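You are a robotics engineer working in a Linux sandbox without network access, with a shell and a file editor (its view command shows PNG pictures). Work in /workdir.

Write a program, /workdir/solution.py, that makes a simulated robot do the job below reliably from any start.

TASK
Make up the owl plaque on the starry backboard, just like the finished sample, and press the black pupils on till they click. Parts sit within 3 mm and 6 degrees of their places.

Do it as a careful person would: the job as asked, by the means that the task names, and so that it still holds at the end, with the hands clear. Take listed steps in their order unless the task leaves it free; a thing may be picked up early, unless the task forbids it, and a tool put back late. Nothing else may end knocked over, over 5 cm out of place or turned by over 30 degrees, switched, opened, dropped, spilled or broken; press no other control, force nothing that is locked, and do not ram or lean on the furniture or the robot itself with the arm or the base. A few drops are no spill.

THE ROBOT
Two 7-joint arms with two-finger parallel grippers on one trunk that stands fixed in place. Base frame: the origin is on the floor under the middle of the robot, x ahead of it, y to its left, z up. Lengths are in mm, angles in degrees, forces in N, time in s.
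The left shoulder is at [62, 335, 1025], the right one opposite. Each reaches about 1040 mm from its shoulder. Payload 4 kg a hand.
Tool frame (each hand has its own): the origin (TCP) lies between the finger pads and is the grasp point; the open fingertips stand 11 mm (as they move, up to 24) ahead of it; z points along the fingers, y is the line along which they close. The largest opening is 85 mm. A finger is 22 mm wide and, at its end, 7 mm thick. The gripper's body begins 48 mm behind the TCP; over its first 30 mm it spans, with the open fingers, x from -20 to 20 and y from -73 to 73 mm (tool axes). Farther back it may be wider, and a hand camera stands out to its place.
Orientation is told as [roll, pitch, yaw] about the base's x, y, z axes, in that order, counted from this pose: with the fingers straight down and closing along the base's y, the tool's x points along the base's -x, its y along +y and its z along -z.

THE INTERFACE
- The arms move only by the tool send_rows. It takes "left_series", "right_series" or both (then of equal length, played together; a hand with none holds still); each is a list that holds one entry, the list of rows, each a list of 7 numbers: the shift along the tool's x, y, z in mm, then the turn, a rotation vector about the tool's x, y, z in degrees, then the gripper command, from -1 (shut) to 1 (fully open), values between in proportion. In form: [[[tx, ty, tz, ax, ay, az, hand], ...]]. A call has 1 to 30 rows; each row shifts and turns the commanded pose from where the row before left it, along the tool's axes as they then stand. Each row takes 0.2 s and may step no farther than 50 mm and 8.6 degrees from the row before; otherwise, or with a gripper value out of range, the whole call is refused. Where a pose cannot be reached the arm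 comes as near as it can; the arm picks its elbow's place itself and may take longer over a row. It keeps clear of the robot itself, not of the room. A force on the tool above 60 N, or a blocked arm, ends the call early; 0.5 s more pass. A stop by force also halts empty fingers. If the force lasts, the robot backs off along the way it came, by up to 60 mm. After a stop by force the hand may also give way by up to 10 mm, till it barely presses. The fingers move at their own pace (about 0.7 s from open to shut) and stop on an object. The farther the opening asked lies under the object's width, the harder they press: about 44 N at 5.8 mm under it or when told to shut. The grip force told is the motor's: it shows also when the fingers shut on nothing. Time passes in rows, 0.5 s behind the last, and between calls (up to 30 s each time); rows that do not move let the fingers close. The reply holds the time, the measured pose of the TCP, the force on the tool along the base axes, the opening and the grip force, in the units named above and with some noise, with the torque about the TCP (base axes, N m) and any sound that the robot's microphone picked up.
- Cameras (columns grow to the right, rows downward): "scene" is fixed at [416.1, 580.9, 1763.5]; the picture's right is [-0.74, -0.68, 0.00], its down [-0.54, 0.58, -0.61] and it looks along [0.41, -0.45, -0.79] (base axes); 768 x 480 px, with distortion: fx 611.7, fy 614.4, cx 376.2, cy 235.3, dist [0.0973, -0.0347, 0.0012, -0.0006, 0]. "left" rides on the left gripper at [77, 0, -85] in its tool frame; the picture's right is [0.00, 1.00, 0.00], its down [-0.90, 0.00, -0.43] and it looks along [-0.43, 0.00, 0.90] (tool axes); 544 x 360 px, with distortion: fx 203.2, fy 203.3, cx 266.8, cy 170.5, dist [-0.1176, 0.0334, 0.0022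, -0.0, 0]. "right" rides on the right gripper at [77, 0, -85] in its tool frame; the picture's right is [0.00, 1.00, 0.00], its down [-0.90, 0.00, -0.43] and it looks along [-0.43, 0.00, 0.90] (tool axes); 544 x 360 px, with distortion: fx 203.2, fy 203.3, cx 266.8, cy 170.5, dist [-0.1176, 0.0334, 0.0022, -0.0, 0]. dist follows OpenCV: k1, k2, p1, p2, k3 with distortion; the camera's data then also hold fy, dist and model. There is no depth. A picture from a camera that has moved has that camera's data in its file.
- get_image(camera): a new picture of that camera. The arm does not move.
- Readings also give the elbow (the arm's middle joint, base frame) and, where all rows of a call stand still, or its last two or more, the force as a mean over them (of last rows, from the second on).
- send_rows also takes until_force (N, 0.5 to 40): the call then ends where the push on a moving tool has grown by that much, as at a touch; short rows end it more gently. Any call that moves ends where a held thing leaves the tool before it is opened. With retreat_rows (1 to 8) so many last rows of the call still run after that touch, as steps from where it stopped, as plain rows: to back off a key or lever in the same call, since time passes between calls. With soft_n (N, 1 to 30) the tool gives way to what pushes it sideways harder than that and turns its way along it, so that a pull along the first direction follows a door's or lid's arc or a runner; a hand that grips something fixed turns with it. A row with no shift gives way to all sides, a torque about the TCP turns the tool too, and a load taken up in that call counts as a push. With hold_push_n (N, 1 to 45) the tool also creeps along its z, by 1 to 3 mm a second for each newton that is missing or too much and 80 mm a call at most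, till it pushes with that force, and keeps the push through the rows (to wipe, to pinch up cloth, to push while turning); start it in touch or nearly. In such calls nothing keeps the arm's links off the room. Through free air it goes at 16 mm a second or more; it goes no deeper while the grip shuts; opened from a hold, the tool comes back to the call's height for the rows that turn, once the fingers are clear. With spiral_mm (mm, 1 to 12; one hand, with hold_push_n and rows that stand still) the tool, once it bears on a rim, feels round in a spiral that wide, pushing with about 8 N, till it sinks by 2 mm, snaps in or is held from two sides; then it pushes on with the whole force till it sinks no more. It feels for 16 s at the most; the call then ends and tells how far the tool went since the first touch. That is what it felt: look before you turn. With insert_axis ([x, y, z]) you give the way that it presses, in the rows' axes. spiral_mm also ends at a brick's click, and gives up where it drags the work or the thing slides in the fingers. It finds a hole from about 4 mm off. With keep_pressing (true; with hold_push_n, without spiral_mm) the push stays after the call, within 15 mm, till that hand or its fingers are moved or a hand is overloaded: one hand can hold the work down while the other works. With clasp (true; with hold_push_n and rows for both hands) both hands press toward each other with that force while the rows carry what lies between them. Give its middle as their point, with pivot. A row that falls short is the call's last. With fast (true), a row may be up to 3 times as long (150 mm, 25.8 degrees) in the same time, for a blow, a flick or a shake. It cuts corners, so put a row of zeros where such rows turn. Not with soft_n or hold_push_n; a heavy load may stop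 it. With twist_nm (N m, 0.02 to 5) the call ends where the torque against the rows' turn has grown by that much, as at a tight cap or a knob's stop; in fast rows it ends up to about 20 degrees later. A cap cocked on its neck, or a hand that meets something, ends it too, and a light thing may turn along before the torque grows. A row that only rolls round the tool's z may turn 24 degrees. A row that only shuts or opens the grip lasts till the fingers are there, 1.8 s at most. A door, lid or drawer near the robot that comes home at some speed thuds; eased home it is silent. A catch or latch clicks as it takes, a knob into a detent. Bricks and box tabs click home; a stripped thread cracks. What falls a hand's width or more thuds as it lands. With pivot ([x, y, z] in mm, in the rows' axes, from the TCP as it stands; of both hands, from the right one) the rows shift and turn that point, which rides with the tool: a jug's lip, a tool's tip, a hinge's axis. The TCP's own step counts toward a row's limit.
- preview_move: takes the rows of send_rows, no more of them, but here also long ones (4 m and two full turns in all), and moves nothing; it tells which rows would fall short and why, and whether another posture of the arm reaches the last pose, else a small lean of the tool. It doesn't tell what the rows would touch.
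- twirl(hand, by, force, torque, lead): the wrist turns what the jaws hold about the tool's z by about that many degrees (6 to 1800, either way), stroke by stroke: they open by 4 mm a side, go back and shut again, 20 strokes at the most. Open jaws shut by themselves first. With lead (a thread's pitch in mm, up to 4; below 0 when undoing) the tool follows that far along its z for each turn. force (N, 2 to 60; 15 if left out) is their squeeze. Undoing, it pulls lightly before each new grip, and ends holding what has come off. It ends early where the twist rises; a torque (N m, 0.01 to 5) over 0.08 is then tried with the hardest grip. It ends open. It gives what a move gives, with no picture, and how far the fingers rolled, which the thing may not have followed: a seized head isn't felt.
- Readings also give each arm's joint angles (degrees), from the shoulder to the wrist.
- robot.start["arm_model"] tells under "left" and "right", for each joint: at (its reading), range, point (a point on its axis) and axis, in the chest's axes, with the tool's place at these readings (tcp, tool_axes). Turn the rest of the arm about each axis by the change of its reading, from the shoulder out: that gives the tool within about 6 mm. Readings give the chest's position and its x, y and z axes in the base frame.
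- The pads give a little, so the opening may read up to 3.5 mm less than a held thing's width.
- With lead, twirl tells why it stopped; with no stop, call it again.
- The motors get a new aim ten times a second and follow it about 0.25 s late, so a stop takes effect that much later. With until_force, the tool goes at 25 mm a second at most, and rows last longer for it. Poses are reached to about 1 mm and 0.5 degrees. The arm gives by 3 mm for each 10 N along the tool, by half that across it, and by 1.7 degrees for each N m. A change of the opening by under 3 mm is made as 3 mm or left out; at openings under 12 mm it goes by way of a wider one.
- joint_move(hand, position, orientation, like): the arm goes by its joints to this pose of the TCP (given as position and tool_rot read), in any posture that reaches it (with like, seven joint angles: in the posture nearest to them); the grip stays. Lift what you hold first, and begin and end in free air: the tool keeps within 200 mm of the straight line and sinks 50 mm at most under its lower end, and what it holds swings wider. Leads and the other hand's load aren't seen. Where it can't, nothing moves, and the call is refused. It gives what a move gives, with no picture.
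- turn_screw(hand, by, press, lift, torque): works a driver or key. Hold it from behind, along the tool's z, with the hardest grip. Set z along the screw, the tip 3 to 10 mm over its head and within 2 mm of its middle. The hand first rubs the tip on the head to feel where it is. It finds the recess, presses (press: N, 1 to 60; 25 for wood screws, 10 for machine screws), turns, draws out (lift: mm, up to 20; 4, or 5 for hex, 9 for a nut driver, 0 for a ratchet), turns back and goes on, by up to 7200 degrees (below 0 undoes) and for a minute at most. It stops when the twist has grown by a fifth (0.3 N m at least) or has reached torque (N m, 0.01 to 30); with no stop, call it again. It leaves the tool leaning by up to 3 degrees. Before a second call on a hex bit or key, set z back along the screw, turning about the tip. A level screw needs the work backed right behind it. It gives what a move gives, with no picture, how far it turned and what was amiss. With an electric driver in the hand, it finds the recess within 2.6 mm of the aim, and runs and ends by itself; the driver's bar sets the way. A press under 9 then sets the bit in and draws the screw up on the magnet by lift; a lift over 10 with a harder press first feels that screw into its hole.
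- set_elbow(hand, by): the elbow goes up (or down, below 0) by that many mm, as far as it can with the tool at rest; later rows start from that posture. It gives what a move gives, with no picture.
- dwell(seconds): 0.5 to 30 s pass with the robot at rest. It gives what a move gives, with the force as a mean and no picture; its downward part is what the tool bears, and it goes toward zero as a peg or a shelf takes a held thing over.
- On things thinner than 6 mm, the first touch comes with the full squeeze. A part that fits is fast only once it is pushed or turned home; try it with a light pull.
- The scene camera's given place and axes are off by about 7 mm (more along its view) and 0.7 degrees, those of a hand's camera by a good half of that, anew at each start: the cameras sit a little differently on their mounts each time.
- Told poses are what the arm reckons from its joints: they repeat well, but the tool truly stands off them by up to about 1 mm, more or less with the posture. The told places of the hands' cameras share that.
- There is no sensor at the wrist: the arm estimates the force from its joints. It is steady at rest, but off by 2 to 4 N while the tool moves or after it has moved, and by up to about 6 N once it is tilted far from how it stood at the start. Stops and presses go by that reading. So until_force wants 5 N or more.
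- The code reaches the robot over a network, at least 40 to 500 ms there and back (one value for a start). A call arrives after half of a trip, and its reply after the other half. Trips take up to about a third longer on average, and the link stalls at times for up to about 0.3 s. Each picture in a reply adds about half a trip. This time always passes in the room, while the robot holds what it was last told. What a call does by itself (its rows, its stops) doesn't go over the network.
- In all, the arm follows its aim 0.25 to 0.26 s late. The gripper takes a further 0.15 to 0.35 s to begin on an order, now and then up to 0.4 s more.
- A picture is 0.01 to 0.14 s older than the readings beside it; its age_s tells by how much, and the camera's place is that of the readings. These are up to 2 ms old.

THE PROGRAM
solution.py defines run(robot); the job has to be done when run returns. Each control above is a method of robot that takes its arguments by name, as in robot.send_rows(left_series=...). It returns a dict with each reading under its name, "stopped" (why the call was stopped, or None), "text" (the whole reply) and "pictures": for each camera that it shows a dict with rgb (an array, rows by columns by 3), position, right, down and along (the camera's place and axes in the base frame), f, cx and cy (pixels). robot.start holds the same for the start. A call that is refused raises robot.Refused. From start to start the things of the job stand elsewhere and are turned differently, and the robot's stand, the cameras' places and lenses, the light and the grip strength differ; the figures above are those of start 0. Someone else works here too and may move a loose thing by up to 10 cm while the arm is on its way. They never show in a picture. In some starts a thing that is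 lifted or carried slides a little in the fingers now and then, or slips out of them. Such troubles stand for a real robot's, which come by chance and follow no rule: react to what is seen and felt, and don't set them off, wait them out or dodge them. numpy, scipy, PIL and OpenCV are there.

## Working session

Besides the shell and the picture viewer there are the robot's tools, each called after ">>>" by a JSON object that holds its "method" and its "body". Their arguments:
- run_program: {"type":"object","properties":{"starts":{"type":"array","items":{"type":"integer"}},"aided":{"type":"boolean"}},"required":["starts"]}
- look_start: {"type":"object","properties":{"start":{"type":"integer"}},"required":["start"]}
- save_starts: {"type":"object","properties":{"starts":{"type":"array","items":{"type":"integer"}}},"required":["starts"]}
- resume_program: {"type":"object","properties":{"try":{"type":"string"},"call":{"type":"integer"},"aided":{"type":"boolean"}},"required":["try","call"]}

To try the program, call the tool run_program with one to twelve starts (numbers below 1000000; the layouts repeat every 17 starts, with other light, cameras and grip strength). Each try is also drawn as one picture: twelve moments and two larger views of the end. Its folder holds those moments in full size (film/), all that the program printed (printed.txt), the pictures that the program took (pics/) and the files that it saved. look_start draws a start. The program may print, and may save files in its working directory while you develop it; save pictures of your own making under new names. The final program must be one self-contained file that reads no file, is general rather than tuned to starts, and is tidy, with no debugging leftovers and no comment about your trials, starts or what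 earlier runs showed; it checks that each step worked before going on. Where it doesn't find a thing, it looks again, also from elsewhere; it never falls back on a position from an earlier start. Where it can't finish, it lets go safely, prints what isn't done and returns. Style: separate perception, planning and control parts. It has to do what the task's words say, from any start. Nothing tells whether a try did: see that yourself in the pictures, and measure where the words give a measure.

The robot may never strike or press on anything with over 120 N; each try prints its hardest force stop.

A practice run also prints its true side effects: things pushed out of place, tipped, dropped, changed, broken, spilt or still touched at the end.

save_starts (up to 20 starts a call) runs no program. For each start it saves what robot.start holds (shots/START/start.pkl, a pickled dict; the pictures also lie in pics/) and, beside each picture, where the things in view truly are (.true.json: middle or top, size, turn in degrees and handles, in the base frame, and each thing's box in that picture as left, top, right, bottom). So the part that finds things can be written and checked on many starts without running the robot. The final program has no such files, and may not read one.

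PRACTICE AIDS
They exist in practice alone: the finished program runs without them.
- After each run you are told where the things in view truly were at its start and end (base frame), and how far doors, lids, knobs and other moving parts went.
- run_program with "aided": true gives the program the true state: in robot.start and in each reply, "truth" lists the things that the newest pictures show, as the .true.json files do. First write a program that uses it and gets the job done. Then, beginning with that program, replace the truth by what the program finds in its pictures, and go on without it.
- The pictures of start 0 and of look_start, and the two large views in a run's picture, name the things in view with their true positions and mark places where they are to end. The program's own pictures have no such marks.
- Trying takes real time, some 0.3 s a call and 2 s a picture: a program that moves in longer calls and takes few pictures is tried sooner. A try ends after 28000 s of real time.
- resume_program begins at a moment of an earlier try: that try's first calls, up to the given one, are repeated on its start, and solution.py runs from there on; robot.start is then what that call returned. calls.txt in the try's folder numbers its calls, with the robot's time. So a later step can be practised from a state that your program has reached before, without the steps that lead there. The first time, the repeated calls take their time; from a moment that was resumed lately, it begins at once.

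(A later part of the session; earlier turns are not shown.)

```bash
cd /workdir && ls && wc -l src/*.py && cat build.sh && cat src/a_models.py
```

```text
ba1.py
ba2.py
build.sh
col.py
dev.py
devhooks.py
devtail.py
exp1.py
exp2.py
exp3.py
final.py
lib0.py
lib1.py
off.py
or1.py
or2.py
pics
pu.py
runs
sh1.py
shots
solution.py
src
start0
t1.py
t2.py
t3.py
t4.py
t5.py
v
  295 src/a_models.py
  406 src/b_perception.py
  312 src/c_planning.py
  113 src/d_control.py
  315 src/e_job.py
 1441 total
#!/bin/sh
cd /workdir; cat src/[a-z]_*.py > final.py
if [ "$1" = final ]; then cp final.py solution.py; else { cat final.py; python3 - <<'P'
print(open('/workdir/devtail.py').read().replace("exec(open('/workdir/devhooks.py').read())",open('/workdir/devhooks.py').read()))
P
} > solution.py; fi
python3 -c "import solution" && wc -l final.py
"""Makes up the owl plaque: sets every part on its pegs and presses the pupils home.

Lengths are in mm, angles in degrees, forces in N. A pose is a 4 x 4 matrix.
The file has five sections: models, perception, planning, control and the job.
"""
from dataclasses import dataclass, field
from functools import cached_property
from itertools import product

import cv2
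import numpy as np
from numpy.linalg import inv, norm
from scipy.optimize import least_squares
from scipy.spatial.transform import Rotation

# ======================================================================================
# Models: poses, the hand, the parts and the plaque
# ======================================================================================


def frame(x=0.0, y=0.0, z=0.0, yaw=0.0):
    """A level pose."""
    c, s = np.cos(np.radians(yaw)), np.sin(np.radians(yaw))
    return np.array([[c, -s, 0, x], [s, c, 0, y], [0, 0, 1, z], [0, 0, 0, 1.0]])


def twist(step):
    """The pose given by a shift and a rotation vector."""
    pose = np.eye(4)
    pose[:3, :3] = cv2.Rodrigues(np.radians(np.asarray(step[3:6], float)))[0]
    pose[:3, 3] = step[:3]
    return pose


def untwist(pose):
    """The shift and rotation vector of a pose."""
    return np.r_[pose[:3, 3], Rotation.from_matrix(pose[:3, :3]).as_rotvec(degrees=True)]


def apply(pose, points):
    return np.asarray(points, float) @ pose[:3, :3].T + pose[:3, 3]


def raised(pose, height):
    return frame(z=height) @ pose


def yaw_of(pose):
    return np.degrees(np.arctan2(pose[1, 0], pose[0, 0]))


def lean_of(pose):
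    """The angle between a pose's z axis and the vertical."""
    return np.degrees(np.arccos(min(1.0, abs(pose[2, 2]))))


def levelled(pose, z):
    return frame(pose[0, 3], pose[1, 3], z, yaw_of(pose))


def wrap(angle, period=360.0):
    return (angle + period / 2) % period - period / 2


def gap(a, b):
    """The level distance between two poses."""
    return norm(a[:2, 3] - b[:2, 3])


def at_height(points, z):
    return np.c_[points, np.full(len(points), float(z))]


def tool_pose(position, heading, tilt=0.0):
    """The fingers down, the camera's side toward heading, and leaning that way by tilt."""
    return frame(*position, heading) @ twist([0, 0, 0, 0, -tilt, 0]) @ np.diag([1.0, -1, -1, 1])


def heading_and_tilt(tool):
    return wrap(np.degrees(np.arctan2(tool[1, 1], tool[0, 1])) + 90), np.degrees(np.arcsin(tool[2, 0]))


# ---- The hand, in its tool frame ----

FULL_OPENING = 85.0
PAD_HALF_WIDTH = 11.0
PAD_THICKNESS = 7.5


def fingertip(opening):
    """How far the fingertips stand ahead of the TCP: the fingers swing on 57.5 mm links."""
    return np.sqrt(57.49 ** 2 - (37 - (FULL_OPENING - opening) / 2) ** 2) - 33


def box(xs, ys, zs):
    return np.array(list(product(xs, ys, zs)), float)


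def hand_solids(opening):
    """The corners of convex solids that make up the hand: two pads, two linkages, the palm."""
    half, tip = opening / 2, fingertip(opening)
    pad = np.vstack([box((-PAD_HALF_WIDTH, PAD_HALF_WIDTH), (half, half + PAD_THICKNESS), (tip - 38, tip)),
                     box((-7, 7), (half + 13,), (tip - 38, tip - 18))])
    linkage = np.vstack([box((-17, 17), (half + 2, half + 13), (tip - 42,)),
                         box((-13, 13), (half + 29,), (tip - 47,)),
                         box((-19, 19), (6, 58 + half / 3), (-80,))])
    mirror = [1, -1, 1]
    return [pad, pad * mirror, linkage, linkage * mirror, box((-22, 22), (-42, 42), (-100, -50))]


# ---- The parts; each frame lies in the underside, midway between the holes ----

THICKNESS = 9.0
HOLE_RADIUS = 3.4


def oval(x, y, rx, ry=None, count=72):
    turn = np.linspace(0, 2 * np.pi, count, endpoint=False)
    return np.c_[x + rx * np.cos(turn), y + (ry or rx) * np.sin(turn)]


def hull(*point_sets):
    return cv2.convexHull(np.vstack(point_sets).astype(np.float32))[:, 0].astype(float)


def slab(x0, x1, y0, y1, radius=0.05):
    return hull(*[oval(x, y, radius) for x in (x0 + radius, x1 - radius) for y in (y0 + radius, y1 - radius)])


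def mirrored(*pieces):
    return [*pieces, *[hull(piece * [-1, 1]) for piece in pieces]]


def rim(polygon, spacing):
    """Evenly spaced points and outward normals round a convex polygon, without its sharp corners."""
    closed = np.vstack([polygon, polygon[:1]])
    run = np.r_[0, np.cumsum(norm(np.diff(closed, axis=0), axis=1))]
    count = max(8, round(run[-1] / spacing))
    stations = (np.arange(count) + 0.5) * run[-1] / count

    def point(shift):
        return np.stack([np.interp((stations + shift) % run[-1], run, closed[:, i]) for i in (0, 1)], 1)

    chord = point(0.8) - point(-0.8)
    smooth = norm(chord, axis=1) > 1.55
    normals = np.c_[chord[:, 1], -chord[:, 0]] / norm(chord, axis=1)[:, None]
    return point(0)[smooth], normals[smooth]


def depth_in(polygon, points):
    """How far points lie inside a convex polygon; negative outside."""
    contour = polygon.astype(np.float32)
    return np.array([cv2.pointPolygonTest(contour, (float(x), float(y)), True) for x, y in points])


@dataclass
class Grip:
    """Where the fingers may close on a part: the middle, the line's angle and the width."""
    x: float
    y: float
    angle: float
    width: float
    cost: float = 0.0
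    height: float = 0.0


@dataclass(eq=False)
class Kind:
    """A flat part: convex pieces, holes through it and pegs (outline, top) standing on it."""
    name: str
    colour: str
    pieces: list
    holes: list = field(default_factory=list)
    grips: list = field(default_factory=list)
    period: float = 360.0
    pegs: list = field(default_factory=list)
    dome: list = field(default_factory=list)

    @property
    def height(self):
        return self.dome[-1][1] if self.dome else THICKNESS

    @cached_property
    def radius(self):
        return norm(np.vstack(self.pieces), axis=1).max()

    @cached_property
    def solids(self):
        """The corners of the convex solids that make up the part, without its pegs."""
        cap = [at_height(oval(0, 0, radius), z) for radius, z in self.dome]
        return [np.vstack([at_height(piece, 0), at_height(piece, THICKNESS), *cap]) for piece in self.pieces]

    @cached_property
    def edges(self):
        """Points on the top face's edges, normals out of the wood, and which of them rim a hole."""
        found = []
        for piece in self.pieces:
            points, normals = rim(piece, np.clip(self.radius / 20, 1.2, 4))
            free = np.ones(len(points), bool)
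            for other in self.pieces:
                if other is not piece:
                    free &= depth_in(other, points + 0.3 * normals) < -0.8
            found.append(np.c_[points, normals, np.zeros(len(points))][free])
        for hole in self.holes:
            points, normals = rim(hole, 1.2)
            found.append(np.c_[points, -normals, np.ones(len(points))])
        found = np.vstack(found)
        return at_height(found[:, :2], THICKNESS), at_height(found[:, 2:4], 0), found[:, 4] > 0

    @cached_property
    def footprint(self):
        """A grid of points that covers the underside."""
        line = np.arange(-self.radius, self.radius, np.clip(self.radius / 10, 1.5, 6))
        grid = np.array(list(product(line, line)))
        inside = np.max([depth_in(piece, grid) for piece in self.pieces], axis=0) > 0
        return at_height(grid[inside], 0)


def bores(*centres):
    return [oval(x, y, HOLE_RADIUS) for x, y in centres]


def dowels(height, *centres):
    return [(oval(x, y, 3.0, count=12), THICKNESS + height) for x, y in centres]


def round_grips(width):
    return [Grip(0, 0, angle, width) for angle in range(0, 180, 15)]


BOARD = Kind("backboard", "blue", [slab(-75, 75, -100.25, 99.75, 14)], pegs=[
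    *dowels(24.5, (-22, 47), (22, 47)),
    *dowels(20, (0, -20.3), (0, -38.3), (-17, -81.5), (17, -81.5)),
    *dowels(11, (-45.05, -13.45), (45.05, -13.45), (-48.45, -37.25), (48.45, -37.25))])
BRANCH = Kind("branch", "green", [slab(-66, 66, -9, 9, 8.99)], bores((-17, 0), (17, 0)),
              [Grip(0, 0, 90, 18)], period=180)
BODY = Kind("body", "brown", [oval(0, 0, 29, 39)], bores((0, -9), (0, 9)),
            [Grip(0, 0, 0, 58), Grip(0, 0, 90, 78, cost=4)], period=180)
HEAD = Kind("head", "brown",
            [slab(-48, 48, -34, 23, 24), *mirrored(hull([(44.4, 11.5), (19.7, 23), (25, 10)], oval(44.1, 35.5, 1.5)))],
            bores((-22, 0), (22, 0)),
            [Grip(0, -5.5, 90, 57), Grip(0, -22, 0, 5, cost=5, height=THICKNESS),
             Grip(0, -22, 90, 5, cost=5, height=THICKNESS)],
            pegs=[(slab(-2.5, 2.5, -24.5, -19.5), 20.0)])
WING = Kind("wing", "teal", [hull(oval(0, 6, 13, 26), oval(0, -35.7, 2.1))], bores((0, -12), (0, 12)),
            [Grip(0, 6, 0, 26)])
FEET = Kind("feet", "brown",
            [slab(-10, 10, -5.3, 5.3),
             *mirrored(slab(5.5, 28.5, -6, 6), *[oval(x, y, 4.5) for x in (10, 17, 24) for y in (-6, 6)])],
            bores((-17, 0), (17, 0)),
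            [Grip(0, 0, 0, 57), Grip(0, 0, 90, 21, cost=1)], period=180)
HEART = Kind("heart", "pink", mirrored(hull(oval(9.6, 10.6, 13), oval(0, -21.6, 2))), bores((0, -9), (0, 9)),
             [Grip(3.3, 6.1, 35.7, 41.6), Grip(-3.3, 6.1, -35.7, 41.6), Grip(0, 10.6, 0, 45.2, cost=1)])
BEAK = Kind("beak", "brown", [hull(*[oval(x, y, 1) for x, y in ((0, 10.4), (-8.2, 0.9), (8.2, 0.9), (0, -14.2))])],
            [slab(-2.9, 2.9, -2.9, 2.9)],
            [Grip(1.9, -2.5, 28.5, 16.4), Grip(-1.9, -2.5, -28.5, 16.4), Grip(0, 0.9, 0, 18.4, cost=2)])
EYE = Kind("eye disc", "white", [oval(0, 0, 19)], bores((0, 0)), round_grips(38), period=0)
PUPIL = Kind("pupil", "black", [oval(0, 0, 8.8)], [], round_grips(18), period=0,
             dome=[(6.5, 10.8), (3.5, 11.7), (0.5, 12.0)])

STARS = at_height([
    (28.39, 82.31), (-17.54, 75.1), (52.26, 73.19), (32.42, 70.97), (48.44, 60.82), (-57.44, 56.15),
    (15.54, 55.65), (58.15, 54.03), (-57.33, 48.17), (51.32, 41.17), (27.24, 37.98), (-51.68, 37.14),
    (-27.97, 33.93), (24.76, 24.03), (-61.76, 23.77), (48.31, 19.38), (8.57, 18.18), (-56.13, 12.03),
    (-15.05, -3.28), (-39.59, -8.67), (34.88, -12.58), (54.2, -15.96), (-9.6, -16.25), (64.23, -23.01),
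    (-40.51, -24.29), (-29.8, -27.66), (45.57, -29.3), (-64.93, -38.49), (64.35, -38.64), (-27.87, -44.88),
    (-44.14, -45.81), (-9.83, -47.94), (-3.94, -50.62), (39.68, -53.65), (25.3, -59.28), (-0.88, -64.65),
    (-39.54, -66.4), (32.93, -84.33), (-68.81, -87.58)], THICKNESS)


@dataclass(eq=False)
class Place:
    """Where a part belongs on the backboard, how far the pegs rise above it, and what lies under it."""
    name: str
    kind: Kind
    pose: np.ndarray
    peg_length: float
    needs: tuple = ()


PLACES = [
    Place("left wing", WING, frame(-46.75, -25.35, 9, -8.1), 11),
    Place("right wing", WING, frame(46.75, -25.35, 9, 8.1), 11),
    Place("branch", BRANCH, frame(0, -81.5, 9), 20),
    Place("head", HEAD, frame(0, 47, 9), 24.5),
    Place("body", BODY, frame(0, -29.3, 9), 20),
    Place("feet", FEET, frame(0, -81.5, 18), 11, ("branch",)),
    Place("heart", HEART, frame(0, -29.3, 18), 11, ("body",)),
    Place("beak", BEAK, frame(0, 24.95, 18), 11, ("head",)),
    Place("left eye disc", EYE, frame(-22, 47, 18), 15.5, ("head",)),
    Place("right eye disc", EYE, frame(22, 47, 18), 15.5, ("head",)),
    Place("left pupil", PUPIL, frame(-22, 47, 27), 6.5, ("left eye disc",)),
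    Place("right pupil", PUPIL, frame(22, 47, 27), 6.5, ("right eye disc",)),
]
KINDS = list(dict.fromkeys(place.kind for place in PLACES))
```

```bash
cd /workdir && cat src/b_perception.py
```

```text
# ======================================================================================
# Perception: colour masks, finding and fitting parts, the backboard, calibration
# ======================================================================================

FIRMLY_LEVEL = (0.1, 0.1)
ON_TABLE = (20, 20, 0.5, *FIRMLY_LEVEL, 20)


def disc(radius):
    return cv2.getStructuringElement(cv2.MORPH_ELLIPSE, (2 * radius + 1, 2 * radius + 1))


def camera_pose(picture):
    """The camera's pose as the robot tells it."""
    u, _, vt = np.linalg.svd(np.array([picture[axis] for axis in ("right", "down", "along")], float).T)
    pose = np.eye(4)
    pose[:3, :3], pose[:3, 3] = u @ vt, picture["position"]
    return pose


class View:
    """A hand camera's picture, with the tool's pose and opening and the camera's mount on the tool."""

    def __init__(self, picture, tool, mount, opening):
        self.rgb = picture["rgb"]
        self.focal = np.array([picture["f"], picture["fy"]], float)
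        self.centre = np.array([picture["cx"], picture["cy"]], float)
        self.dist = np.array(picture["dist"], float)
        self.size = np.array(self.rgb.shape[1::-1])
        self.tool, self.mount, self.opening = tool, mount, opening

    @property
    def camera(self):
        return self.tool @ self.mount

    def project(self, points):
        local = apply(inv(self.camera), points)
        depth = np.maximum(local[..., 2], 1.0)
        x, y = local[..., 0] / depth, local[..., 1] / depth
        r2 = np.minimum(x * x + y * y, 4.0)
        k1, k2, p1, p2, k3 = self.dist
        radial = 1 + r2 * (k1 + r2 * (k2 + r2 * k3))
        bent = np.stack([x * radial + 2 * p1 * x * y + p2 * (r2 + 2 * x * x),
                         y * radial + 2 * p2 * x * y + p1 * (r2 + 2 * y * y)], -1)
        return np.clip(bent * self.focal + self.centre, -4000, 4000)

    def on_plane(self, pixels, z):
        """Where the rays through pixels meet a level plane."""
        bent = (np.reshape(pixels, (-1, 1, 2)) - self.centre) / self.focal
        flat = cv2.undistortPointsIter(bent, np.eye(3), self.dist, None, None, (3, 30, 1e-9))[:, 0]
        rays = at_height(flat, 1) @ self.camera[:3, :3].T
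        origin = self.camera[:3, 3]
        return origin + rays * ((z - origin[2]) / np.minimum(rays[:, 2], -1e-3))[:, None]

    def sample(self, image, pixels):
        """Interpolated values at a list or a grid of pixels; zero outside the picture."""
        grid = np.float32(pixels if pixels.ndim == 3 else pixels[None])
        values = cv2.remap(image, grid, None, cv2.INTER_LINEAR)
        return values if pixels.ndim == 3 else values[0]

    def shadow_of(self, solids, pose, margin=0):
        """The pixels that convex solids cover."""
        mask = np.zeros(self.rgb.shape[:2], np.uint8)
        for solid in solids:
            outline = hull(self.project(apply(pose, solid)))
            cv2.fillConvexPoly(mask, np.int32(np.round(outline * 8)), 1, shift=3)
        return cv2.dilate(mask, np.ones((2 * margin + 1, 2 * margin + 1), np.uint8)).astype(np.float32)

    @cached_property
    def unhidden(self):
        """1 where the hand does not hide the scene."""
        solids = hand_solids(self.opening)
        return (1 - self.shadow_of(solids[:2], self.tool, 1)) * (1 - self.shadow_of(solids[2:], self.tool, 4))

    @cached_property
    def smooth(self):
        return cv2.GaussianBlur(self.rgb.astype(np.float32), (0, 0), 0.6)

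    @cached_property
    def masks(self):
        """A mask for each colour. Brown is told from the yellow cloth by the cloth's own hue."""
        hue, saturation, value = cv2.split(cv2.cvtColor(self.smooth / 255, cv2.COLOR_RGB2HSV))
        lit = value > 0.2
        yellow = (hue > 34) & (hue < 66) & (saturation > 0.35) & (value > 0.4)
        chroma = saturation * value
        cloth, cloth_saturation, cloth_value = (
            np.median([hue[yellow], saturation[yellow], value[yellow]], axis=1) if yellow.any() else (48, 0.6, 0.8))
        border = (cloth + 25) / 2

        def hued(low, high, least):
            return ((hue - low) % 360 < high - low) & (saturation > least) & lit

        masks = {"cloth": hued(border, cloth + 16, 0.6 * cloth_saturation),
                 "brown": hued(10, border, 0.4 * cloth_saturation),
                 "green": hued(cloth + 20, 140, 0.22), "teal": hued(145, 202, 0.2), "blue": hued(203, 245, 0.3),
                 "pink": hued(-45, 12, 0.1) & (value > 0.4), "white": (saturation < 0.4 * cloth_saturation) & (value > 0.55),
                 "black": (value < 0.75 * cloth_value) & (chroma < 0.4 * cloth_saturation * cloth_value)}
        for colour in ("teal", "black"):
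            masks[colour] = cv2.morphologyEx(np.uint8(masks[colour]), cv2.MORPH_CLOSE, np.ones((5, 5), np.uint8))
        return {colour: np.float32(mask) * self.unhidden for colour, mask in masks.items()}

    def share_seen(self, kind, pose):
        """The share of a part's top face that the picture would show."""
        return self.sample(self.unhidden, self.project(apply(raised(pose, THICKNESS), kind.footprint))).mean()

    def share_of(self, colour, kind, pose):
        """The share of a part's top face, as far as the picture would show it, that has a colour."""
        pixels = self.project(apply(raised(pose, THICKNESS), kind.footprint))
        return self.sample(self.masks[colour], pixels).sum() / max(self.sample(self.unhidden, pixels).sum(), 1)

    @cached_property
    def stars(self):
        """The middles of small bright dots on blue, to a fraction of a pixel."""
        grey = self.rgb.mean(axis=2)
        glow = np.float32(grey - cv2.medianBlur(np.uint8(grey), 11))
        soft = cv2.GaussianBlur(glow, (0, 0), 0.8)
        peaks = (soft == cv2.dilate(soft, np.ones((5, 5)))) & (soft > 12)
        peaks[:5] = peaks[-5:] = peaks[:, :5] = peaks[:, -5:] = False
        dy, dx = np.mgrid[-5:6, -5:6]
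        core = np.hypot(dx, dy) < 4
        ring = ~core & (np.hypot(dx, dy) < 5.6)
        found = []
        for v, u in zip(*np.nonzero(peaks)):
            window = np.s_[v - 5:v + 6, u - 5:u + 6]
            if self.masks["blue"][window][ring].mean() < 0.95 or self.rgb[v, u, 2] < 0.8 * self.rgb[v, u, 0]:
                continue
            if np.abs(glow[window][ring]).max() < 0.35 * glow[v, u]:
                weight = np.clip(glow[window] - 0.15 * glow[v, u], 0, None) * core
                found.append([u + (weight * dx).sum() / weight.sum(), v + (weight * dy).sum() / weight.sum()])
        return np.reshape(found, (-1, 2))


@dataclass
class Sighting:
    """A pose read from a picture, with a score from 0 to 1 for how well it explains the picture."""
    pose: np.ndarray
    score: float


def match_outline(view, kind, spot, reach, z, ground):
    """Slides and turns a part's outline over the rectified colour mask; gives the best few turns."""
    cell = np.clip(kind.radius / 22, 0.8, 3.0)
    camera = view.camera[:3, 3]
    flank = (camera[:2] - spot) * THICKNESS / (camera[2] - z)
    ring_cells = int(np.ceil(5 / cell))
    half = int((kind.radius + norm(flank)) / cell) + ring_cells + 2
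    span = half + int(reach / cell)
    line = np.arange(-span, span + 1) * cell
    pixels = view.project(np.stack(np.broadcast_arrays(spot[0] + line[None], spot[1] + line[:, None], z + THICKNESS), -1))
    colour = view.sample(view.masks[kind.colour], pixels)
    around = 0.5 * (view.sample(view.masks[ground] - view.unhidden, pixels) - colour)
    found = []
    for yaw in np.arange(0, kind.period or 1, np.clip(400 / kind.radius, 4, 12)):
        top, whole = np.zeros((2, 2 * half + 1, 2 * half + 1), np.uint8)
        for piece in kind.pieces:
            outline = piece @ frame(yaw=yaw)[:2, :2].T
            cv2.fillConvexPoly(top, np.int32((outline * 0.96 / cell + half) * 16), 1, shift=4)
            cv2.fillConvexPoly(whole, np.int32((hull(outline, outline + flank) / cell + half) * 16), 1, shift=4)
        ring = cv2.dilate(whole, disc(ring_cells)) - whole
        scores = (cv2.matchTemplate(colour, np.float32(top / top.sum()), cv2.TM_CCORR)
                  + cv2.matchTemplate(around, np.float32(ring / ring.sum()), cv2.TM_CCORR))
        _, score, _, corner = cv2.minMaxLoc(scores)
        found.append(Sighting(frame(*(spot + (np.array(corner) + half - span) * cell), z, yaw), score))
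    scores = np.array([sighting.score for sighting in found])
    peaks = (scores >= np.roll(scores, 1)) & (scores >= np.roll(scores, -1)) & (scores > scores.max() - 0.12)
    return [found[i] for i in np.argsort(-scores) if peaks[i]][:4]


def detect(view, kind, z=0.0, ground="cloth"):
    """Sightings of a kind of part lying at height z, the best first; one for each blob of its colour."""
    count, _, stats, middles = cv2.connectedComponentsWithStats(np.uint8(view.masks[kind.colour]))
    area = cv2.contourArea(np.float32(hull(*kind.pieces)))
    found = []
    for label in range(1, count):
        spot, right, below = view.on_plane(middles[label] + np.array([[0, 0], [1, 0], [0, 1]]), z + THICKNESS)
        pixel_area = abs(np.cross(right - spot, below - spot)[2])
        blob_area = stats[label, cv2.CC_STAT_AREA] * pixel_area
        if pixel_area > 9 or not 0.35 * area < blob_area < 20 * area:
            continue
        reach = 0.4 * kind.radius + 3 + np.sqrt(max(blob_area - 1.8 * area, 0))
        tries = []
        for rough in match_outline(view, kind, spot[:2], reach, z, ground):
            if rough.score > 0.45:
                fine = fit(view, kind, rough.pose, reaches=(4, 2.5, 1.5))
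                tries.append(Sighting(fine.pose, rough.score * fine.score))
        if tries:
            found.append(max(tries, key=lambda sighting: sighting.score))
    return sorted(found, key=lambda sighting: -sighting.score)


def expected_edges(view, kind, pose):
    """A part's edge points, their outward normals in the picture, and how far each can be trusted."""
    if kind.dome:
        corners = kind.solids[0]
        pixels = view.project(apply(pose, corners))
        order = cv2.convexHull(np.float32(pixels), returnPoints=False)[:, 0]
        chords = np.roll(pixels[order], -1, axis=0) - pixels[order]
        lengths = norm(chords, axis=1)
        points = (corners[order] + np.roll(corners[order], -1, axis=0)) / 2
        return points, np.c_[chords[:, 1], -chords[:, 0]] / lengths[:, None], np.clip(lengths, 0.3, 2)
    points, normals, on_hole = kind.edges
    pixels = view.project(apply(pose, points))
    along = view.project(apply(pose, points + 0.1 * np.cross([0, 0, 1], normals))) - pixels
    across = np.c_[-along[:, 1], along[:, 0]] / norm(along, axis=1)[:, None]
    flank = ((view.project(apply(pose, points * [1, 1, 0])) - pixels) * across).sum(axis=1)
    return points, across, np.where((flank > 0.3) & (flank < 2.5) & ~on_hole, 0.15, 1.0)


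def find_edges(view, kind, pose, pixels, normals, reach, unhidden):
    """For each edge point: how far along its normal the face's colour ends (NaN if nowhere)."""
    face = view.project(apply(pose @ frame(z=THICKNESS), kind.footprint))
    face = face[view.sample(view.masks[kind.colour] * unhidden, face) > 0.9]
    if len(face) < 5:
        return np.full(len(pixels), np.nan)
    face_colour = np.median(view.sample(view.smooth, face), axis=0)
    offsets = np.arange(-reach - 2.5, reach + 1.6, 0.5)
    profile = view.sample(view.smooth, pixels[:, None] + offsets[None, :, None] * normals[:, None])
    slope = norm(profile[:, 2:] - profile[:, :-2], axis=2)[:, 3:]
    before, here, after = slope[:, :-2], slope[:, 1:-1], slope[:, 2:]
    at = offsets[5:-2]
    inside = profile[:, 1:len(at) + 1]
    shade = np.clip((inside @ face_colour) / (face_colour @ face_colour), *((0.1, 2.5) if kind.dome else (0.85, 1.15)))
    likeness = np.exp(-(norm(inside - shade[..., None] * face_colour, axis=2) / 35) ** 2)
    merit = np.where((here >= before) & (here > after) & (here > 6), np.sqrt(np.minimum(here, 40)), 0)
    merit *= likeness * np.exp(-0.5 * (at / reach) ** 2)
    rows, best = np.arange(len(pixels)), merit.argmax(axis=1)
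    before, here, after = before[rows, best], here[rows, best], after[rows, best]
    found = at[best] + 0.25 * (before - after) / np.minimum(before - 2 * here + after, -1e-6)
    return np.where(merit[rows, best] > 0.5, found, np.nan)


def match_stars(view, pose, tolerance):
    """The pattern's stars that have a dot in the picture, and those dots."""
    if not len(view.stars):
        return STARS[:0], view.stars
    distances = norm(view.project(apply(pose, STARS))[:, None] - view.stars[None], axis=2)
    paired = distances.min(axis=0) < tolerance
    return STARS[distances.argmin(axis=0)[paired]], view.stars[paired]


def fit(view, kind, start, spread=ON_TABLE, axes=None, reaches=(6, 4, 2.5, 1.5), hidden=None):
    """Refines a pose by the part's edges (and the backboard's stars).

    spread tells how far the pose may differ from start, along and about the given axes.
    """
    axes = start if axes is None else axes
    local = inv(axes) @ start
    unhidden = view.unhidden if hidden is None else view.unhidden * (1 - hidden)
    stiffness = 1 / np.r_[spread, 0.25] ** 2
    state = np.zeros(7)

    def posed(step):
        return axes @ twist(step) @ local

    def motion(points):
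        """The points' pixels, and how they move with the six numbers of the pose."""
        pixels = view.project(apply(posed(state), points))
        moved = [view.project(apply(posed(state + 0.01 * unit), points)) for unit in np.eye(7)[:6]]
        return pixels, np.stack([(m - pixels) / 0.01 for m in moved], -1)

    score = 0.0
    for reach in reaches:
        points, normals, trust = expected_edges(view, kind, posed(state))
        pixels, slopes = motion(points)
        seen = np.minimum(view.sample(unhidden, pixels - 2 * normals), view.sample(unhidden, pixels + normals)) > 0.99
        offsets = find_edges(view, kind, posed(state), pixels, normals, reach, unhidden)
        used = seen & np.isfinite(offsets)
        if used.sum() < 8:
            return Sighting(posed(state), 0.0)
        jacobian = np.c_[np.einsum("ij,ijk->ik", normals, slopes), np.ones(len(points))][used]
        errors = offsets[used] - state[6]
        weights = trust[used] * min(1, 30 / trust[used].sum()) / 0.35 ** 2
        if kind is BOARD:
            stars, dots = match_stars(view, posed(state), reach + 0.5)
            pixels, slopes = motion(stars)
            jacobian = np.vstack([jacobian, np.c_[slopes.reshape(-1, 6), np.zeros(2 * len(stars))]])
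            errors = np.r_[errors, (dots - pixels).ravel()]
            weights = np.r_[weights / 2, np.full(2 * len(stars), 1 / 0.15 ** 2)]
        step = np.zeros(7)
        for scale in np.array([1, 0.5, 0.3, 0.25]) * reach:
            robust = weights / (1 + ((errors - jacobian @ step) / scale) ** 2)
            step = np.linalg.solve(jacobian.T @ (robust[:, None] * jacobian) + np.diag(stiffness),
                                   jacobian.T @ (robust * errors) - stiffness * state)
        state = state + step
        agrees = np.abs(errors - jacobian @ step)[:used.sum()] < 0.8
        score = trust[used][agrees].sum() / trust[seen].sum()
    return Sighting(posed(state), score)


def recognise_board(view):
    """The backboard's pose from its pattern of stars alone, or None."""
    if len(view.stars) < 6:
        return None
    dots = view.on_plane(view.stars, THICKNESS) @ [1, 1j, 0]
    stars = STARS @ [1, 1j, 0]
    nearness = np.zeros((480, 480), np.float32)
    nearness[np.int32(np.round(2 * stars.imag + 240)), np.int32(np.round(2 * stars.real + 240))] = 1
    nearness = np.exp(-(cv2.distanceTransform(np.uint8(nearness == 0), cv2.DIST_L2, 5) / 3) ** 2)
    first, second = np.nonzero(~np.eye(len(stars), dtype=bool))
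    best_votes, best = 0, None
    for i in range(min(len(dots), 20)):
        j = np.argsort(np.abs(dots - dots[i]))[2 * len(dots) // 3]
        turns = (stars[second] - stars[first]) / (dots[j] - dots[i])
        fitting = np.abs(np.abs(turns) - 1) < 0.12
        mapped = stars[first[fitting], None] + turns[fitting, None] * (dots - dots[i])
        rows, columns = (np.int32(np.clip(2 * part + 240.5, 0, 479)) for part in (mapped.imag, mapped.real))
        votes = nearness[rows, columns].sum(axis=1)
        if len(votes) and votes.max() > best_votes:
            best_votes, best = votes.max(), mapped[votes.argmax()]
    if best_votes < max(5, 0.4 * len(dots)):
        return None
    distances = np.abs(best[:, None] - stars[None])
    paired = distances.min(axis=1) < 2
    points, pixels = STARS[distances.argmin(axis=1)[paired]], view.stars[paired]
    turn, shift = np.polyfit(points @ [1, 1j, 0], dots[paired], 1)
    solved = least_squares(lambda p: (view.project(apply(frame(*p), points)) - pixels).ravel(),
                           [shift.real, shift.imag, 0, np.degrees(np.angle(turn))], loss="soft_l1")
    return frame(*solved.x)


def calibrate(views, boards):
    """A camera's true mount, the backboard's pose and the misfit in pixels, from views of the stars."""
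    mount = views[0].mount
    pairs = [match_stars(view, board, 2.5) for view, board in zip(views, boards)]

    def errors(p):
        board = frame(p[6], p[7], 0, p[8])
        for view in views:
            view.mount = mount @ twist(p[:6])
        misses = [(view.project(apply(board, stars)) - dots).ravel() for view, (stars, dots) in zip(views, pairs)]
        return np.concatenate([*misses, p[:3] / 10, p[3:6] / 0.15])

    solved = least_squares(errors, [0] * 6 + [*boards[0][:2, 3], yaw_of(boards[0])], loss="soft_l1")
    misfit = np.sqrt(np.mean(errors(solved.x) ** 2))
    return views[0].mount, frame(*solved.x[6:8], 0, solved.x[8]), misfit


class Raster:
    """Values on a grid over the table."""
    ORIGIN, EXTENT = np.array([250.0, -760.0]), np.array([840.0, 1520.0])

    def __init__(self, cell, values=None):
        self.cell = cell
        self.values = np.zeros(np.int32(self.EXTENT / cell)[::-1], np.float32) if values is None else np.float32(values)

    def centres(self):
        rows, columns = np.indices(self.values.shape)
        return self.ORIGIN + np.stack([columns, rows], -1) * self.cell

    def at(self, points):
        index = np.clip(np.int32((points[..., :2] - self.ORIGIN) / self.cell + 0.5), 0, np.array(self.values.shape[::-1]) - 1)
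        return self.values[index[..., 1], index[..., 0]]

    def paint(self, outline, value):
        cv2.fillConvexPoly(self.values, np.int32((outline[:, :2] - self.ORIGIN) / self.cell * 16), float(value), shift=4)

    def grown(self, margin):
        return Raster(self.cell, cv2.dilate(self.values, disc(round(margin / self.cell))))


def map_clutter(views, known):
    """Maps where the cloth is bare, and how high the other things on it may stand at the most.

    Space is free where some view sees the cloth, or a known (kind, pose), through it. What is left
    counts as filled if it is in view and grows out of a covered patch of the table.
    """
    grid = Raster(8.0)
    centres = grid.centres()
    clear = [np.maximum.reduce([view.masks["cloth"], *[view.shadow_of(kind.solids, pose, 4) * view.unhidden
                                                       for kind, pose in known]]) for view in views]
    clear = [cv2.medianBlur(mask, 3) for mask in clear]

    def witnesses(masks, z):
        points = np.dstack([centres, np.full(centres.shape[:2], z)])
        return sum(view.sample(mask, view.project(points)) > 0.9 for view, mask in zip(views, masks))

    _, labels, stats, _ = cv2.connectedComponentsWithStats(np.uint8(witnesses(clear, 0) > 0), connectivity=4)
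    bare = labels == 1 + np.argmax(stats[1:, cv2.CC_STAT_AREA])
    grid.paint(hull(centres[bare]), 1)
    filled = covered = (cv2.erode(grid.values, disc(3)) > 0) & ~bare
    overhang = cv2.dilate(np.uint8(covered), disc(2)) > 0
    heights = np.where(covered, 10.0, 0.0)
    for z in np.arange(10.0, 210, 10):
        filled = (cv2.dilate(np.uint8(filled), disc(1)) > 0) & overhang & (witnesses(clear, z) == 0)
        heights[filled & (witnesses([view.unhidden for view in views], z) > 0)] = z + 10
    return Raster(grid.cell, bare), Raster(grid.cell, heights)


def agreed_sightings(views, kind):
    """Sightings of a kind, scored by how well all views of the same spot agree; the best first."""
    seen = [detect(view, kind) for view in views]
    scored = []
    for candidate in sorted((s for some in seen for s in some), key=lambda s: -s.score):
        if any(gap(candidate.pose, other.pose) < 20 for other in scored):
            continue
        votes = []
        for view, some in zip(views, seen):
            if view.share_seen(kind, candidate.pose) > 0.9:
                weight = norm(view.camera[:3, 3] - candidate.pose[:3, 3]) ** -6
                votes.append((max([s.score for s in some if gap(s.pose, candidate.pose) < 20], default=0), weight))
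        if votes:
            scores, weights = np.transpose(votes)
            scored.append(Sighting(levelled(candidate.pose, 0), np.average(scores, weights=weights)))
    return sorted(scored, key=lambda sighting: -sighting.score)
```

```bash
cd /workdir && cat src/c_planning.py
```

```text
# ======================================================================================
# Planning: what lies where, what the arms reach, which grip to take and which way to go
# ======================================================================================

TIP_CLEARANCE = 1.3
OPEN_EXTRA = (16.0, 10.0)
RELEASE_EXTRA = 6.0
LEAST_ENGAGEMENT = 6.0
LOOK_HEIGHT = 55.0
TILT_COSTS = {0: 0.0, 8: 0.3, 16: 1.1, 24: 2.6, 30: 4.0, -8: 0.8, -16: 2.5}
REGRIP_COST = 3.0


@dataclass(eq=False)
class Part:
    """A loose part."""
    kind: Kind
    pose: np.ndarray


class Scene:
    """What is known of the table. Heights count from the table's top."""

    def __init__(self):
        self.board = None
        self.loose = []
        self.seated = {}
        self.bare = Raster(8.0)
        self.clutter = Raster(8.0)

    def things(self, without=None):
        """Each known thing as (kind, pose)."""
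        plaque = [] if self.board is None else [
            (BOARD, self.board), *[(place.kind, self.board @ pose) for place, pose in self.seated.items()]]
        return plaque + [(part.kind, part.pose) for part in self.loose if part is not without]

    def relief(self, margin, without=None):
        """The height of the known things, widened by a margin."""
        prisms = []
        for kind, pose in self.things(without):
            for outline, top in [(piece, kind.height) for piece in kind.pieces] + kind.pegs:
                corners = apply(pose, at_height(outline, top))
                prisms.append((corners[:, 2].max(), corners))
        raster = Raster(1.0)
        for top, corners in sorted(prisms, key=lambda prism: prism[0]):
            raster.paint(corners, top)
        return raster.grown(margin)

    def goal(self, place):
        """A place's pose. The beak's peg stands on the head, which has some play on its own pegs."""
        if place.kind is not BEAK:
            return self.board @ place.pose
        head = next(other for other in self.seated if other.kind is HEAD)
        return self.board @ levelled(self.seated[head], head.pose[2, 3]) @ inv(head.pose) @ place.pose

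    def free_spots(self, radius, without=None):
        """Points with bare cloth all round them."""
        centres = self.bare.centres()
        free = (self.bare.values > 0) & (self.relief(4, without).at(centres) == 0)
        room = cv2.distanceTransform(np.uint8(free), cv2.DIST_L2, 5) * self.bare.cell
        return centres[::3, ::3][room[::3, ::3] > radius]

    def missing(self, kind):
        """How many parts of a kind are neither seated nor known to lie somewhere."""
        return (sum(place.kind is kind and place not in self.seated for place in PLACES)
                - sum(part.kind is kind for part in self.loose))


class Reach:
    """What one arm reaches in comfort, judged by where its wrist comes to lie."""
    UPPER_ARM, FOREARM, HAND = 420.7, 314.4, 309.5

    def __init__(self, shoulder):
        self.shoulder = shoulder

    def to_wrist(self, tool):
        return tool[:3, 3] - self.HAND * tool[:3, 2] - self.shoulder

    def bearing(self, position):
        return np.degrees(np.arctan2(position[1] - self.shoulder[1], position[0] - self.shoulder[0]))

    def winding(self, tool):
        """How far the hand is turned from having its camera on the far side."""
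        return wrap(heading_and_tilt(tool)[0] - self.bearing(tool[:3, 3]))

    def strain(self, tool):
        """A cost for an awkward pose; infinite for one out of reach."""
        wrist = self.to_wrist(tool)
        length, winding = norm(wrist), abs(self.winding(tool))
        if not 300 < length < 718 or winding > 140:
            return np.inf
        droop = np.arccos((length ** 2 + self.FOREARM ** 2 - self.UPPER_ARM ** 2) / (2 * length * self.FOREARM))
        pitch = np.arcsin(wrist[2] / length) - droop
        forearm = np.r_[wrist[:2] / norm(wrist[:2]) * np.cos(pitch), np.sin(pitch)]
        bend = np.degrees(np.arccos(forearm @ tool[:3, 2]))
        if not 18 < bend < 110:
            return np.inf
        return ((max(length - 660, 0) / 55) ** 2 + (max(400 - length, 0) / 80) ** 2
                + (max(35 - bend, 0) / 12) ** 2 + (winding / 140) ** 4)

    def headroom(self, tool):
        """How far the tool can rise straight up."""
        wrist = self.to_wrist(tool)
        return max(np.sqrt(max(729 ** 2 - wrist[:2] @ wrist[:2], 0)) - wrist[2], 0)

    def working_strain(self, tool):
        """The strain of a pose that the hand also has to rise from."""
        return self.strain(tool) if self.headroom(tool) > LOOK_HEIGHT else np.inf


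def cloud(xs, ys, zs, spacing):
    lines = [np.linspace(low, high, 2 + int((high - low) / spacing)) for low, high in (xs, ys)]
    return np.stack(np.meshgrid(*lines, zs), -1).reshape(-1, 3)


HAND_BODY = np.vstack([cloud((-20, 20), (-73, 73), (-48,), 10), cloud((-45, 45), (-75, 75), (-78,), 14),
                       cloud((45, 100), (-35, 35), (-66, -100), 12), cloud((-48, 48), (-48, 48), (-130, -190), 16)])


def hand_cloud(opening, closing_to=None):
    """Points on the underside of the hand; with closing_to, also on the pads' way there."""
    half, tip = opening / 2, fingertip(opening)
    inner = half if closing_to is None else closing_to / 2
    across = (-PAD_HALF_WIDTH, PAD_HALF_WIDTH)
    finger = np.vstack([cloud(across, (inner, half + PAD_THICKNESS), (fingertip(2 * inner), tip - 6), 3),
                        cloud(across, (half, half + 13), (tip - 16, tip - 28), 4),
                        cloud((-18, 18), (half, half + 30), (tip - 42,), 6)])
    return np.vstack([finger, finger * [1, -1, 1], HAND_BODY])


def intrusion(raster, tool, points):
    """How deep points of the tool dip into a height map; negative if they stay over it."""
    world = apply(tool, points)
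    return (raster.at(world) - world[:, 2]).max()


@dataclass(eq=False)
class Hold:
    """One way for one arm to hold a part: the tool's pose in the part's frame."""
    side: str
    width: float
    tool: np.ndarray
    cost: float


def holds_for(kind, sides):
    """Each grip, either way round and at each tilt. A tilted pad grips near its lower corner."""
    for side, grip, turn, tilt in product(sides, kind.grips, (90, -90), TILT_COSTS):
        tool = tool_pose((0, 0, 0), grip.angle + turn, tilt)
        low_side = -1 if tilt >= 0 else 1
        inset = min(PAD_HALF_WIDTH, 1.7 / np.tan(np.radians(abs(tilt) + 1e-3)))
        corner = apply(frame(grip.x, grip.y, grip.height + TIP_CLEARANCE, grip.angle + turn), (low_side * inset, 0, 0))
        tool[:3, 3] = corner - apply(tool, (low_side * PAD_HALF_WIDTH, 0, fingertip(grip.width - 1)))
        yield Hold(side, grip.width, tool, grip.cost + TILT_COSTS[tilt])


def alike_poses(kind, pose):
    """The poses in which a part looks the same."""
    return [pose @ frame(yaw=yaw) for yaw in np.arange(0, 360, kind.period or 15)]


@dataclass
class Transfer:
    """A planned pick, and where the part is to be set down on the way if it needs a second grip."""
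    part: Part
    hold: Hold
    opening: float
    cost: float
    stopover: np.ndarray = None


class Planner:
    """Chooses grips and ways for the scene as it is known now, leaving out the part in question."""

    def __init__(self, scene, reaches, part=None):
        self.scene, self.reaches, self.part = scene, reaches, part

    @cached_property
    def close_relief(self):
        return self.scene.relief(1, self.part)

    @cached_property
    def wide_relief(self):
        return self.scene.relief(4, self.part)

    @cached_property
    def clutter(self):
        return self.scene.clutter.grown(8)

    def clutter_cost(self, tool, points):
        depth = intrusion(self.clutter, tool, points)
        return 0.0 if depth < 0 else 2 + min(depth, 100) / 25

    def pick_cost(self, hold, pose):
        """The cost of taking a part that lies at pose, and the opening to do it with."""
        tool = pose @ hold.tool
        strain = self.reaches[hold.side].working_strain(tool)
        if strain < np.inf:
            for squeeze, (extra, relief) in enumerate(zip(OPEN_EXTRA, (self.wide_relief, self.close_relief))):
                opening = min(hold.width + extra, FULL_OPENING)
                points = hand_cloud(opening, hold.width)
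                if intrusion(relief, tool, points) < 0:
                    return strain + 1.5 * squeeze + self.clutter_cost(tool, points), opening
        return np.inf, FULL_OPENING

    def release_height(self, hold, pose):
        """How far over pose the part has to be let go, for the fingers to miss its neighbours."""
        points = hand_cloud(min(hold.width + RELEASE_EXTRA, FULL_OPENING), hold.width)
        depth = intrusion(self.close_relief, pose @ hold.tool, points)
        return depth + TIP_CLEARANCE if depth > 0.3 else 0.0

    def seat_cost(self, hold, place, pose):
        tool = pose @ hold.tool
        strain = self.reaches[hold.side].working_strain(tool)
        if strain == np.inf:
            return np.inf
        height = self.release_height(hold, pose)
        if height > 0 and place.peg_length - height < LEAST_ENGAGEMENT:
            return np.inf
        return strain + height / 4 + self.clutter_cost(tool, HAND_BODY)

    def best_seat(self, hold, place):
        """The cost of seating a part held this way, and which of its alike poses to aim for."""
        options = [(self.seat_cost(hold, place, pose), pose) for pose in alike_poses(place.kind, self.scene.goal(place))]
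        return min(options, key=lambda option: option[0])

    def transfer(self, place, favoured):
        """The cheapest way to bring the part to a place, or None. favoured(hold) prices a change of plan."""
        kind = self.part.kind
        holds = list(holds_for(kind, self.reaches))
        picks = {hold: self.pick_cost(hold, self.part.pose) for hold in holds}
        pick_costs = {hold: picks[hold][0] + hold.cost + favoured(hold) for hold in holds}
        seat_costs, known = {}, {}
        for hold in holds:
            key = hold if kind.period else (hold.side, hold.cost)
            if key not in known:
                known[key] = self.best_seat(hold, place)[0]
            seat_costs[hold] = known[key]
        hold = min(holds, key=lambda h: pick_costs[h] + seat_costs[h])
        best = Transfer(self.part, hold, picks[hold][1], pick_costs[hold] + seat_costs[hold])
        firsts = sorted(holds, key=pick_costs.get)[:6]
        seconds = sorted(holds, key=lambda h: seat_costs[h] + h.cost)[:6]
        second_costs = {h: seat_costs[h] + h.cost + REGRIP_COST for h in seconds}
        if pick_costs[firsts[0]] + second_costs[seconds[0]] < best.cost:
            cost, hold, stopover = self.stopover({h: pick_costs[h] for h in firsts}, second_costs)
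            if cost < best.cost:
                best = Transfer(self.part, hold, picks[hold][1], cost, stopover)
        return best if best.cost < np.inf else None

    def stopover(self, firsts, seconds):
        """A free pose on the table where one of the first holds can hand the part to one of the second."""
        kind = self.part.kind
        spots = self.scene.free_spots(kind.radius + 22, self.part)
        detours = norm(spots - self.part.pose[:2, 3], axis=1) + norm(spots - self.scene.board[:2, 3], axis=1)
        shortest = np.argsort(detours + np.maximum(spots[:, 0] - 550, 0))[:120:3]
        options = []
        for index, yaw in product(shortest, range(0, 360, 30)):
            pose = frame(*spots[index], 0, yaw)
            costs = [{h: cost + self.reaches[h.side].working_strain(pose @ h.tool) for h, cost in holds.items()}
                     for holds in (firsts, seconds)]
            first, second = (min(cost, key=cost.get) for cost in costs)
            options.append((detours[index] / 1000, costs[0][first] + costs[1][second], first, second, pose))
        best = (np.inf, None, None)
        for detour, _, first, second, pose in sorted(options, key=lambda option: option[0] + option[1])[:40]:
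            cost = detour + firsts[first] + seconds[second] + sum(self.pick_cost(h, pose)[0] for h in (first, second))
            if cost < best[0]:
                best = (cost, first, pose)
        return best

    def route(self, side, start, goal, turn, points):
        """The two upper corners of the lowest clear way from start to goal, for a tool made of points."""
        allowed = max(-5, *(intrusion(self.clutter, end, points) + 5 for end in (start, goal)))
        lowest = min(start[2, 3], goal[2, 3])
        ways = []
        for floor in np.arange(lowest, max(lowest + 1, 270), 4):
            corners = [raised(end, np.clip(floor - end[2, 3], 0, self.reaches[side].headroom(end)))
                       for end in (start, goal)]
            worst = max(max(intrusion(self.wide_relief, tool, points) + 7,
                            (intrusion(self.clutter, tool, points) - allowed) / 10)
                        for tool in between(*corners, turn, 6, 3))
            if worst <= 0:
                return corners
            ways.append((worst, corners))
        return min(ways, key=lambda way: way[0])[1]

    def viewpoint(self, side, target, winding, height):
        """A pose from which the hand's camera sees a target, drawn toward the shoulder till it is in reach."""
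        reach = self.reaches[side]
        bearing = reach.bearing(target)
        for back, tilt in product(range(0, 400, 15), (0, 12, 24) if abs(winding) < 50 else (0,)):
            under = apply(frame(*target[:2], 0, bearing), (-back, 0, 0))
            tool = tool_pose(under + [0, 0, height], bearing + winding, tilt)
            tool[:2, 3] -= tool[:2, 0] * 45 + tool[:2, 2] * height
            while intrusion(self.clutter, tool, hand_cloud(FULL_OPENING)) > -15:
                tool = raised(tool, 20)
            if reach.strain(tool) < 1.5:
                return tool
        return None


def between(start, goal, turn, shift_step, turn_step):
    """Poses from start to goal, the heading changing by turn, in steps no longer than those given."""
    rest = untwist(inv(frame(yaw=turn) @ start) @ goal)[3:]
    count = int(max(norm(goal[:3, 3] - start[:3, 3]) / shift_step, (abs(turn) + norm(rest)) / turn_step)) + 1
    poses = []
    for share in np.linspace(0, 1, count + 1):
        pose = frame(yaw=share * turn) @ start @ twist([0, 0, 0, *(share * rest)])
        pose[:3, 3] = (1 - share) * start[:3, 3] + share * goal[:3, 3]
        poses.append(pose)
    return poses
```

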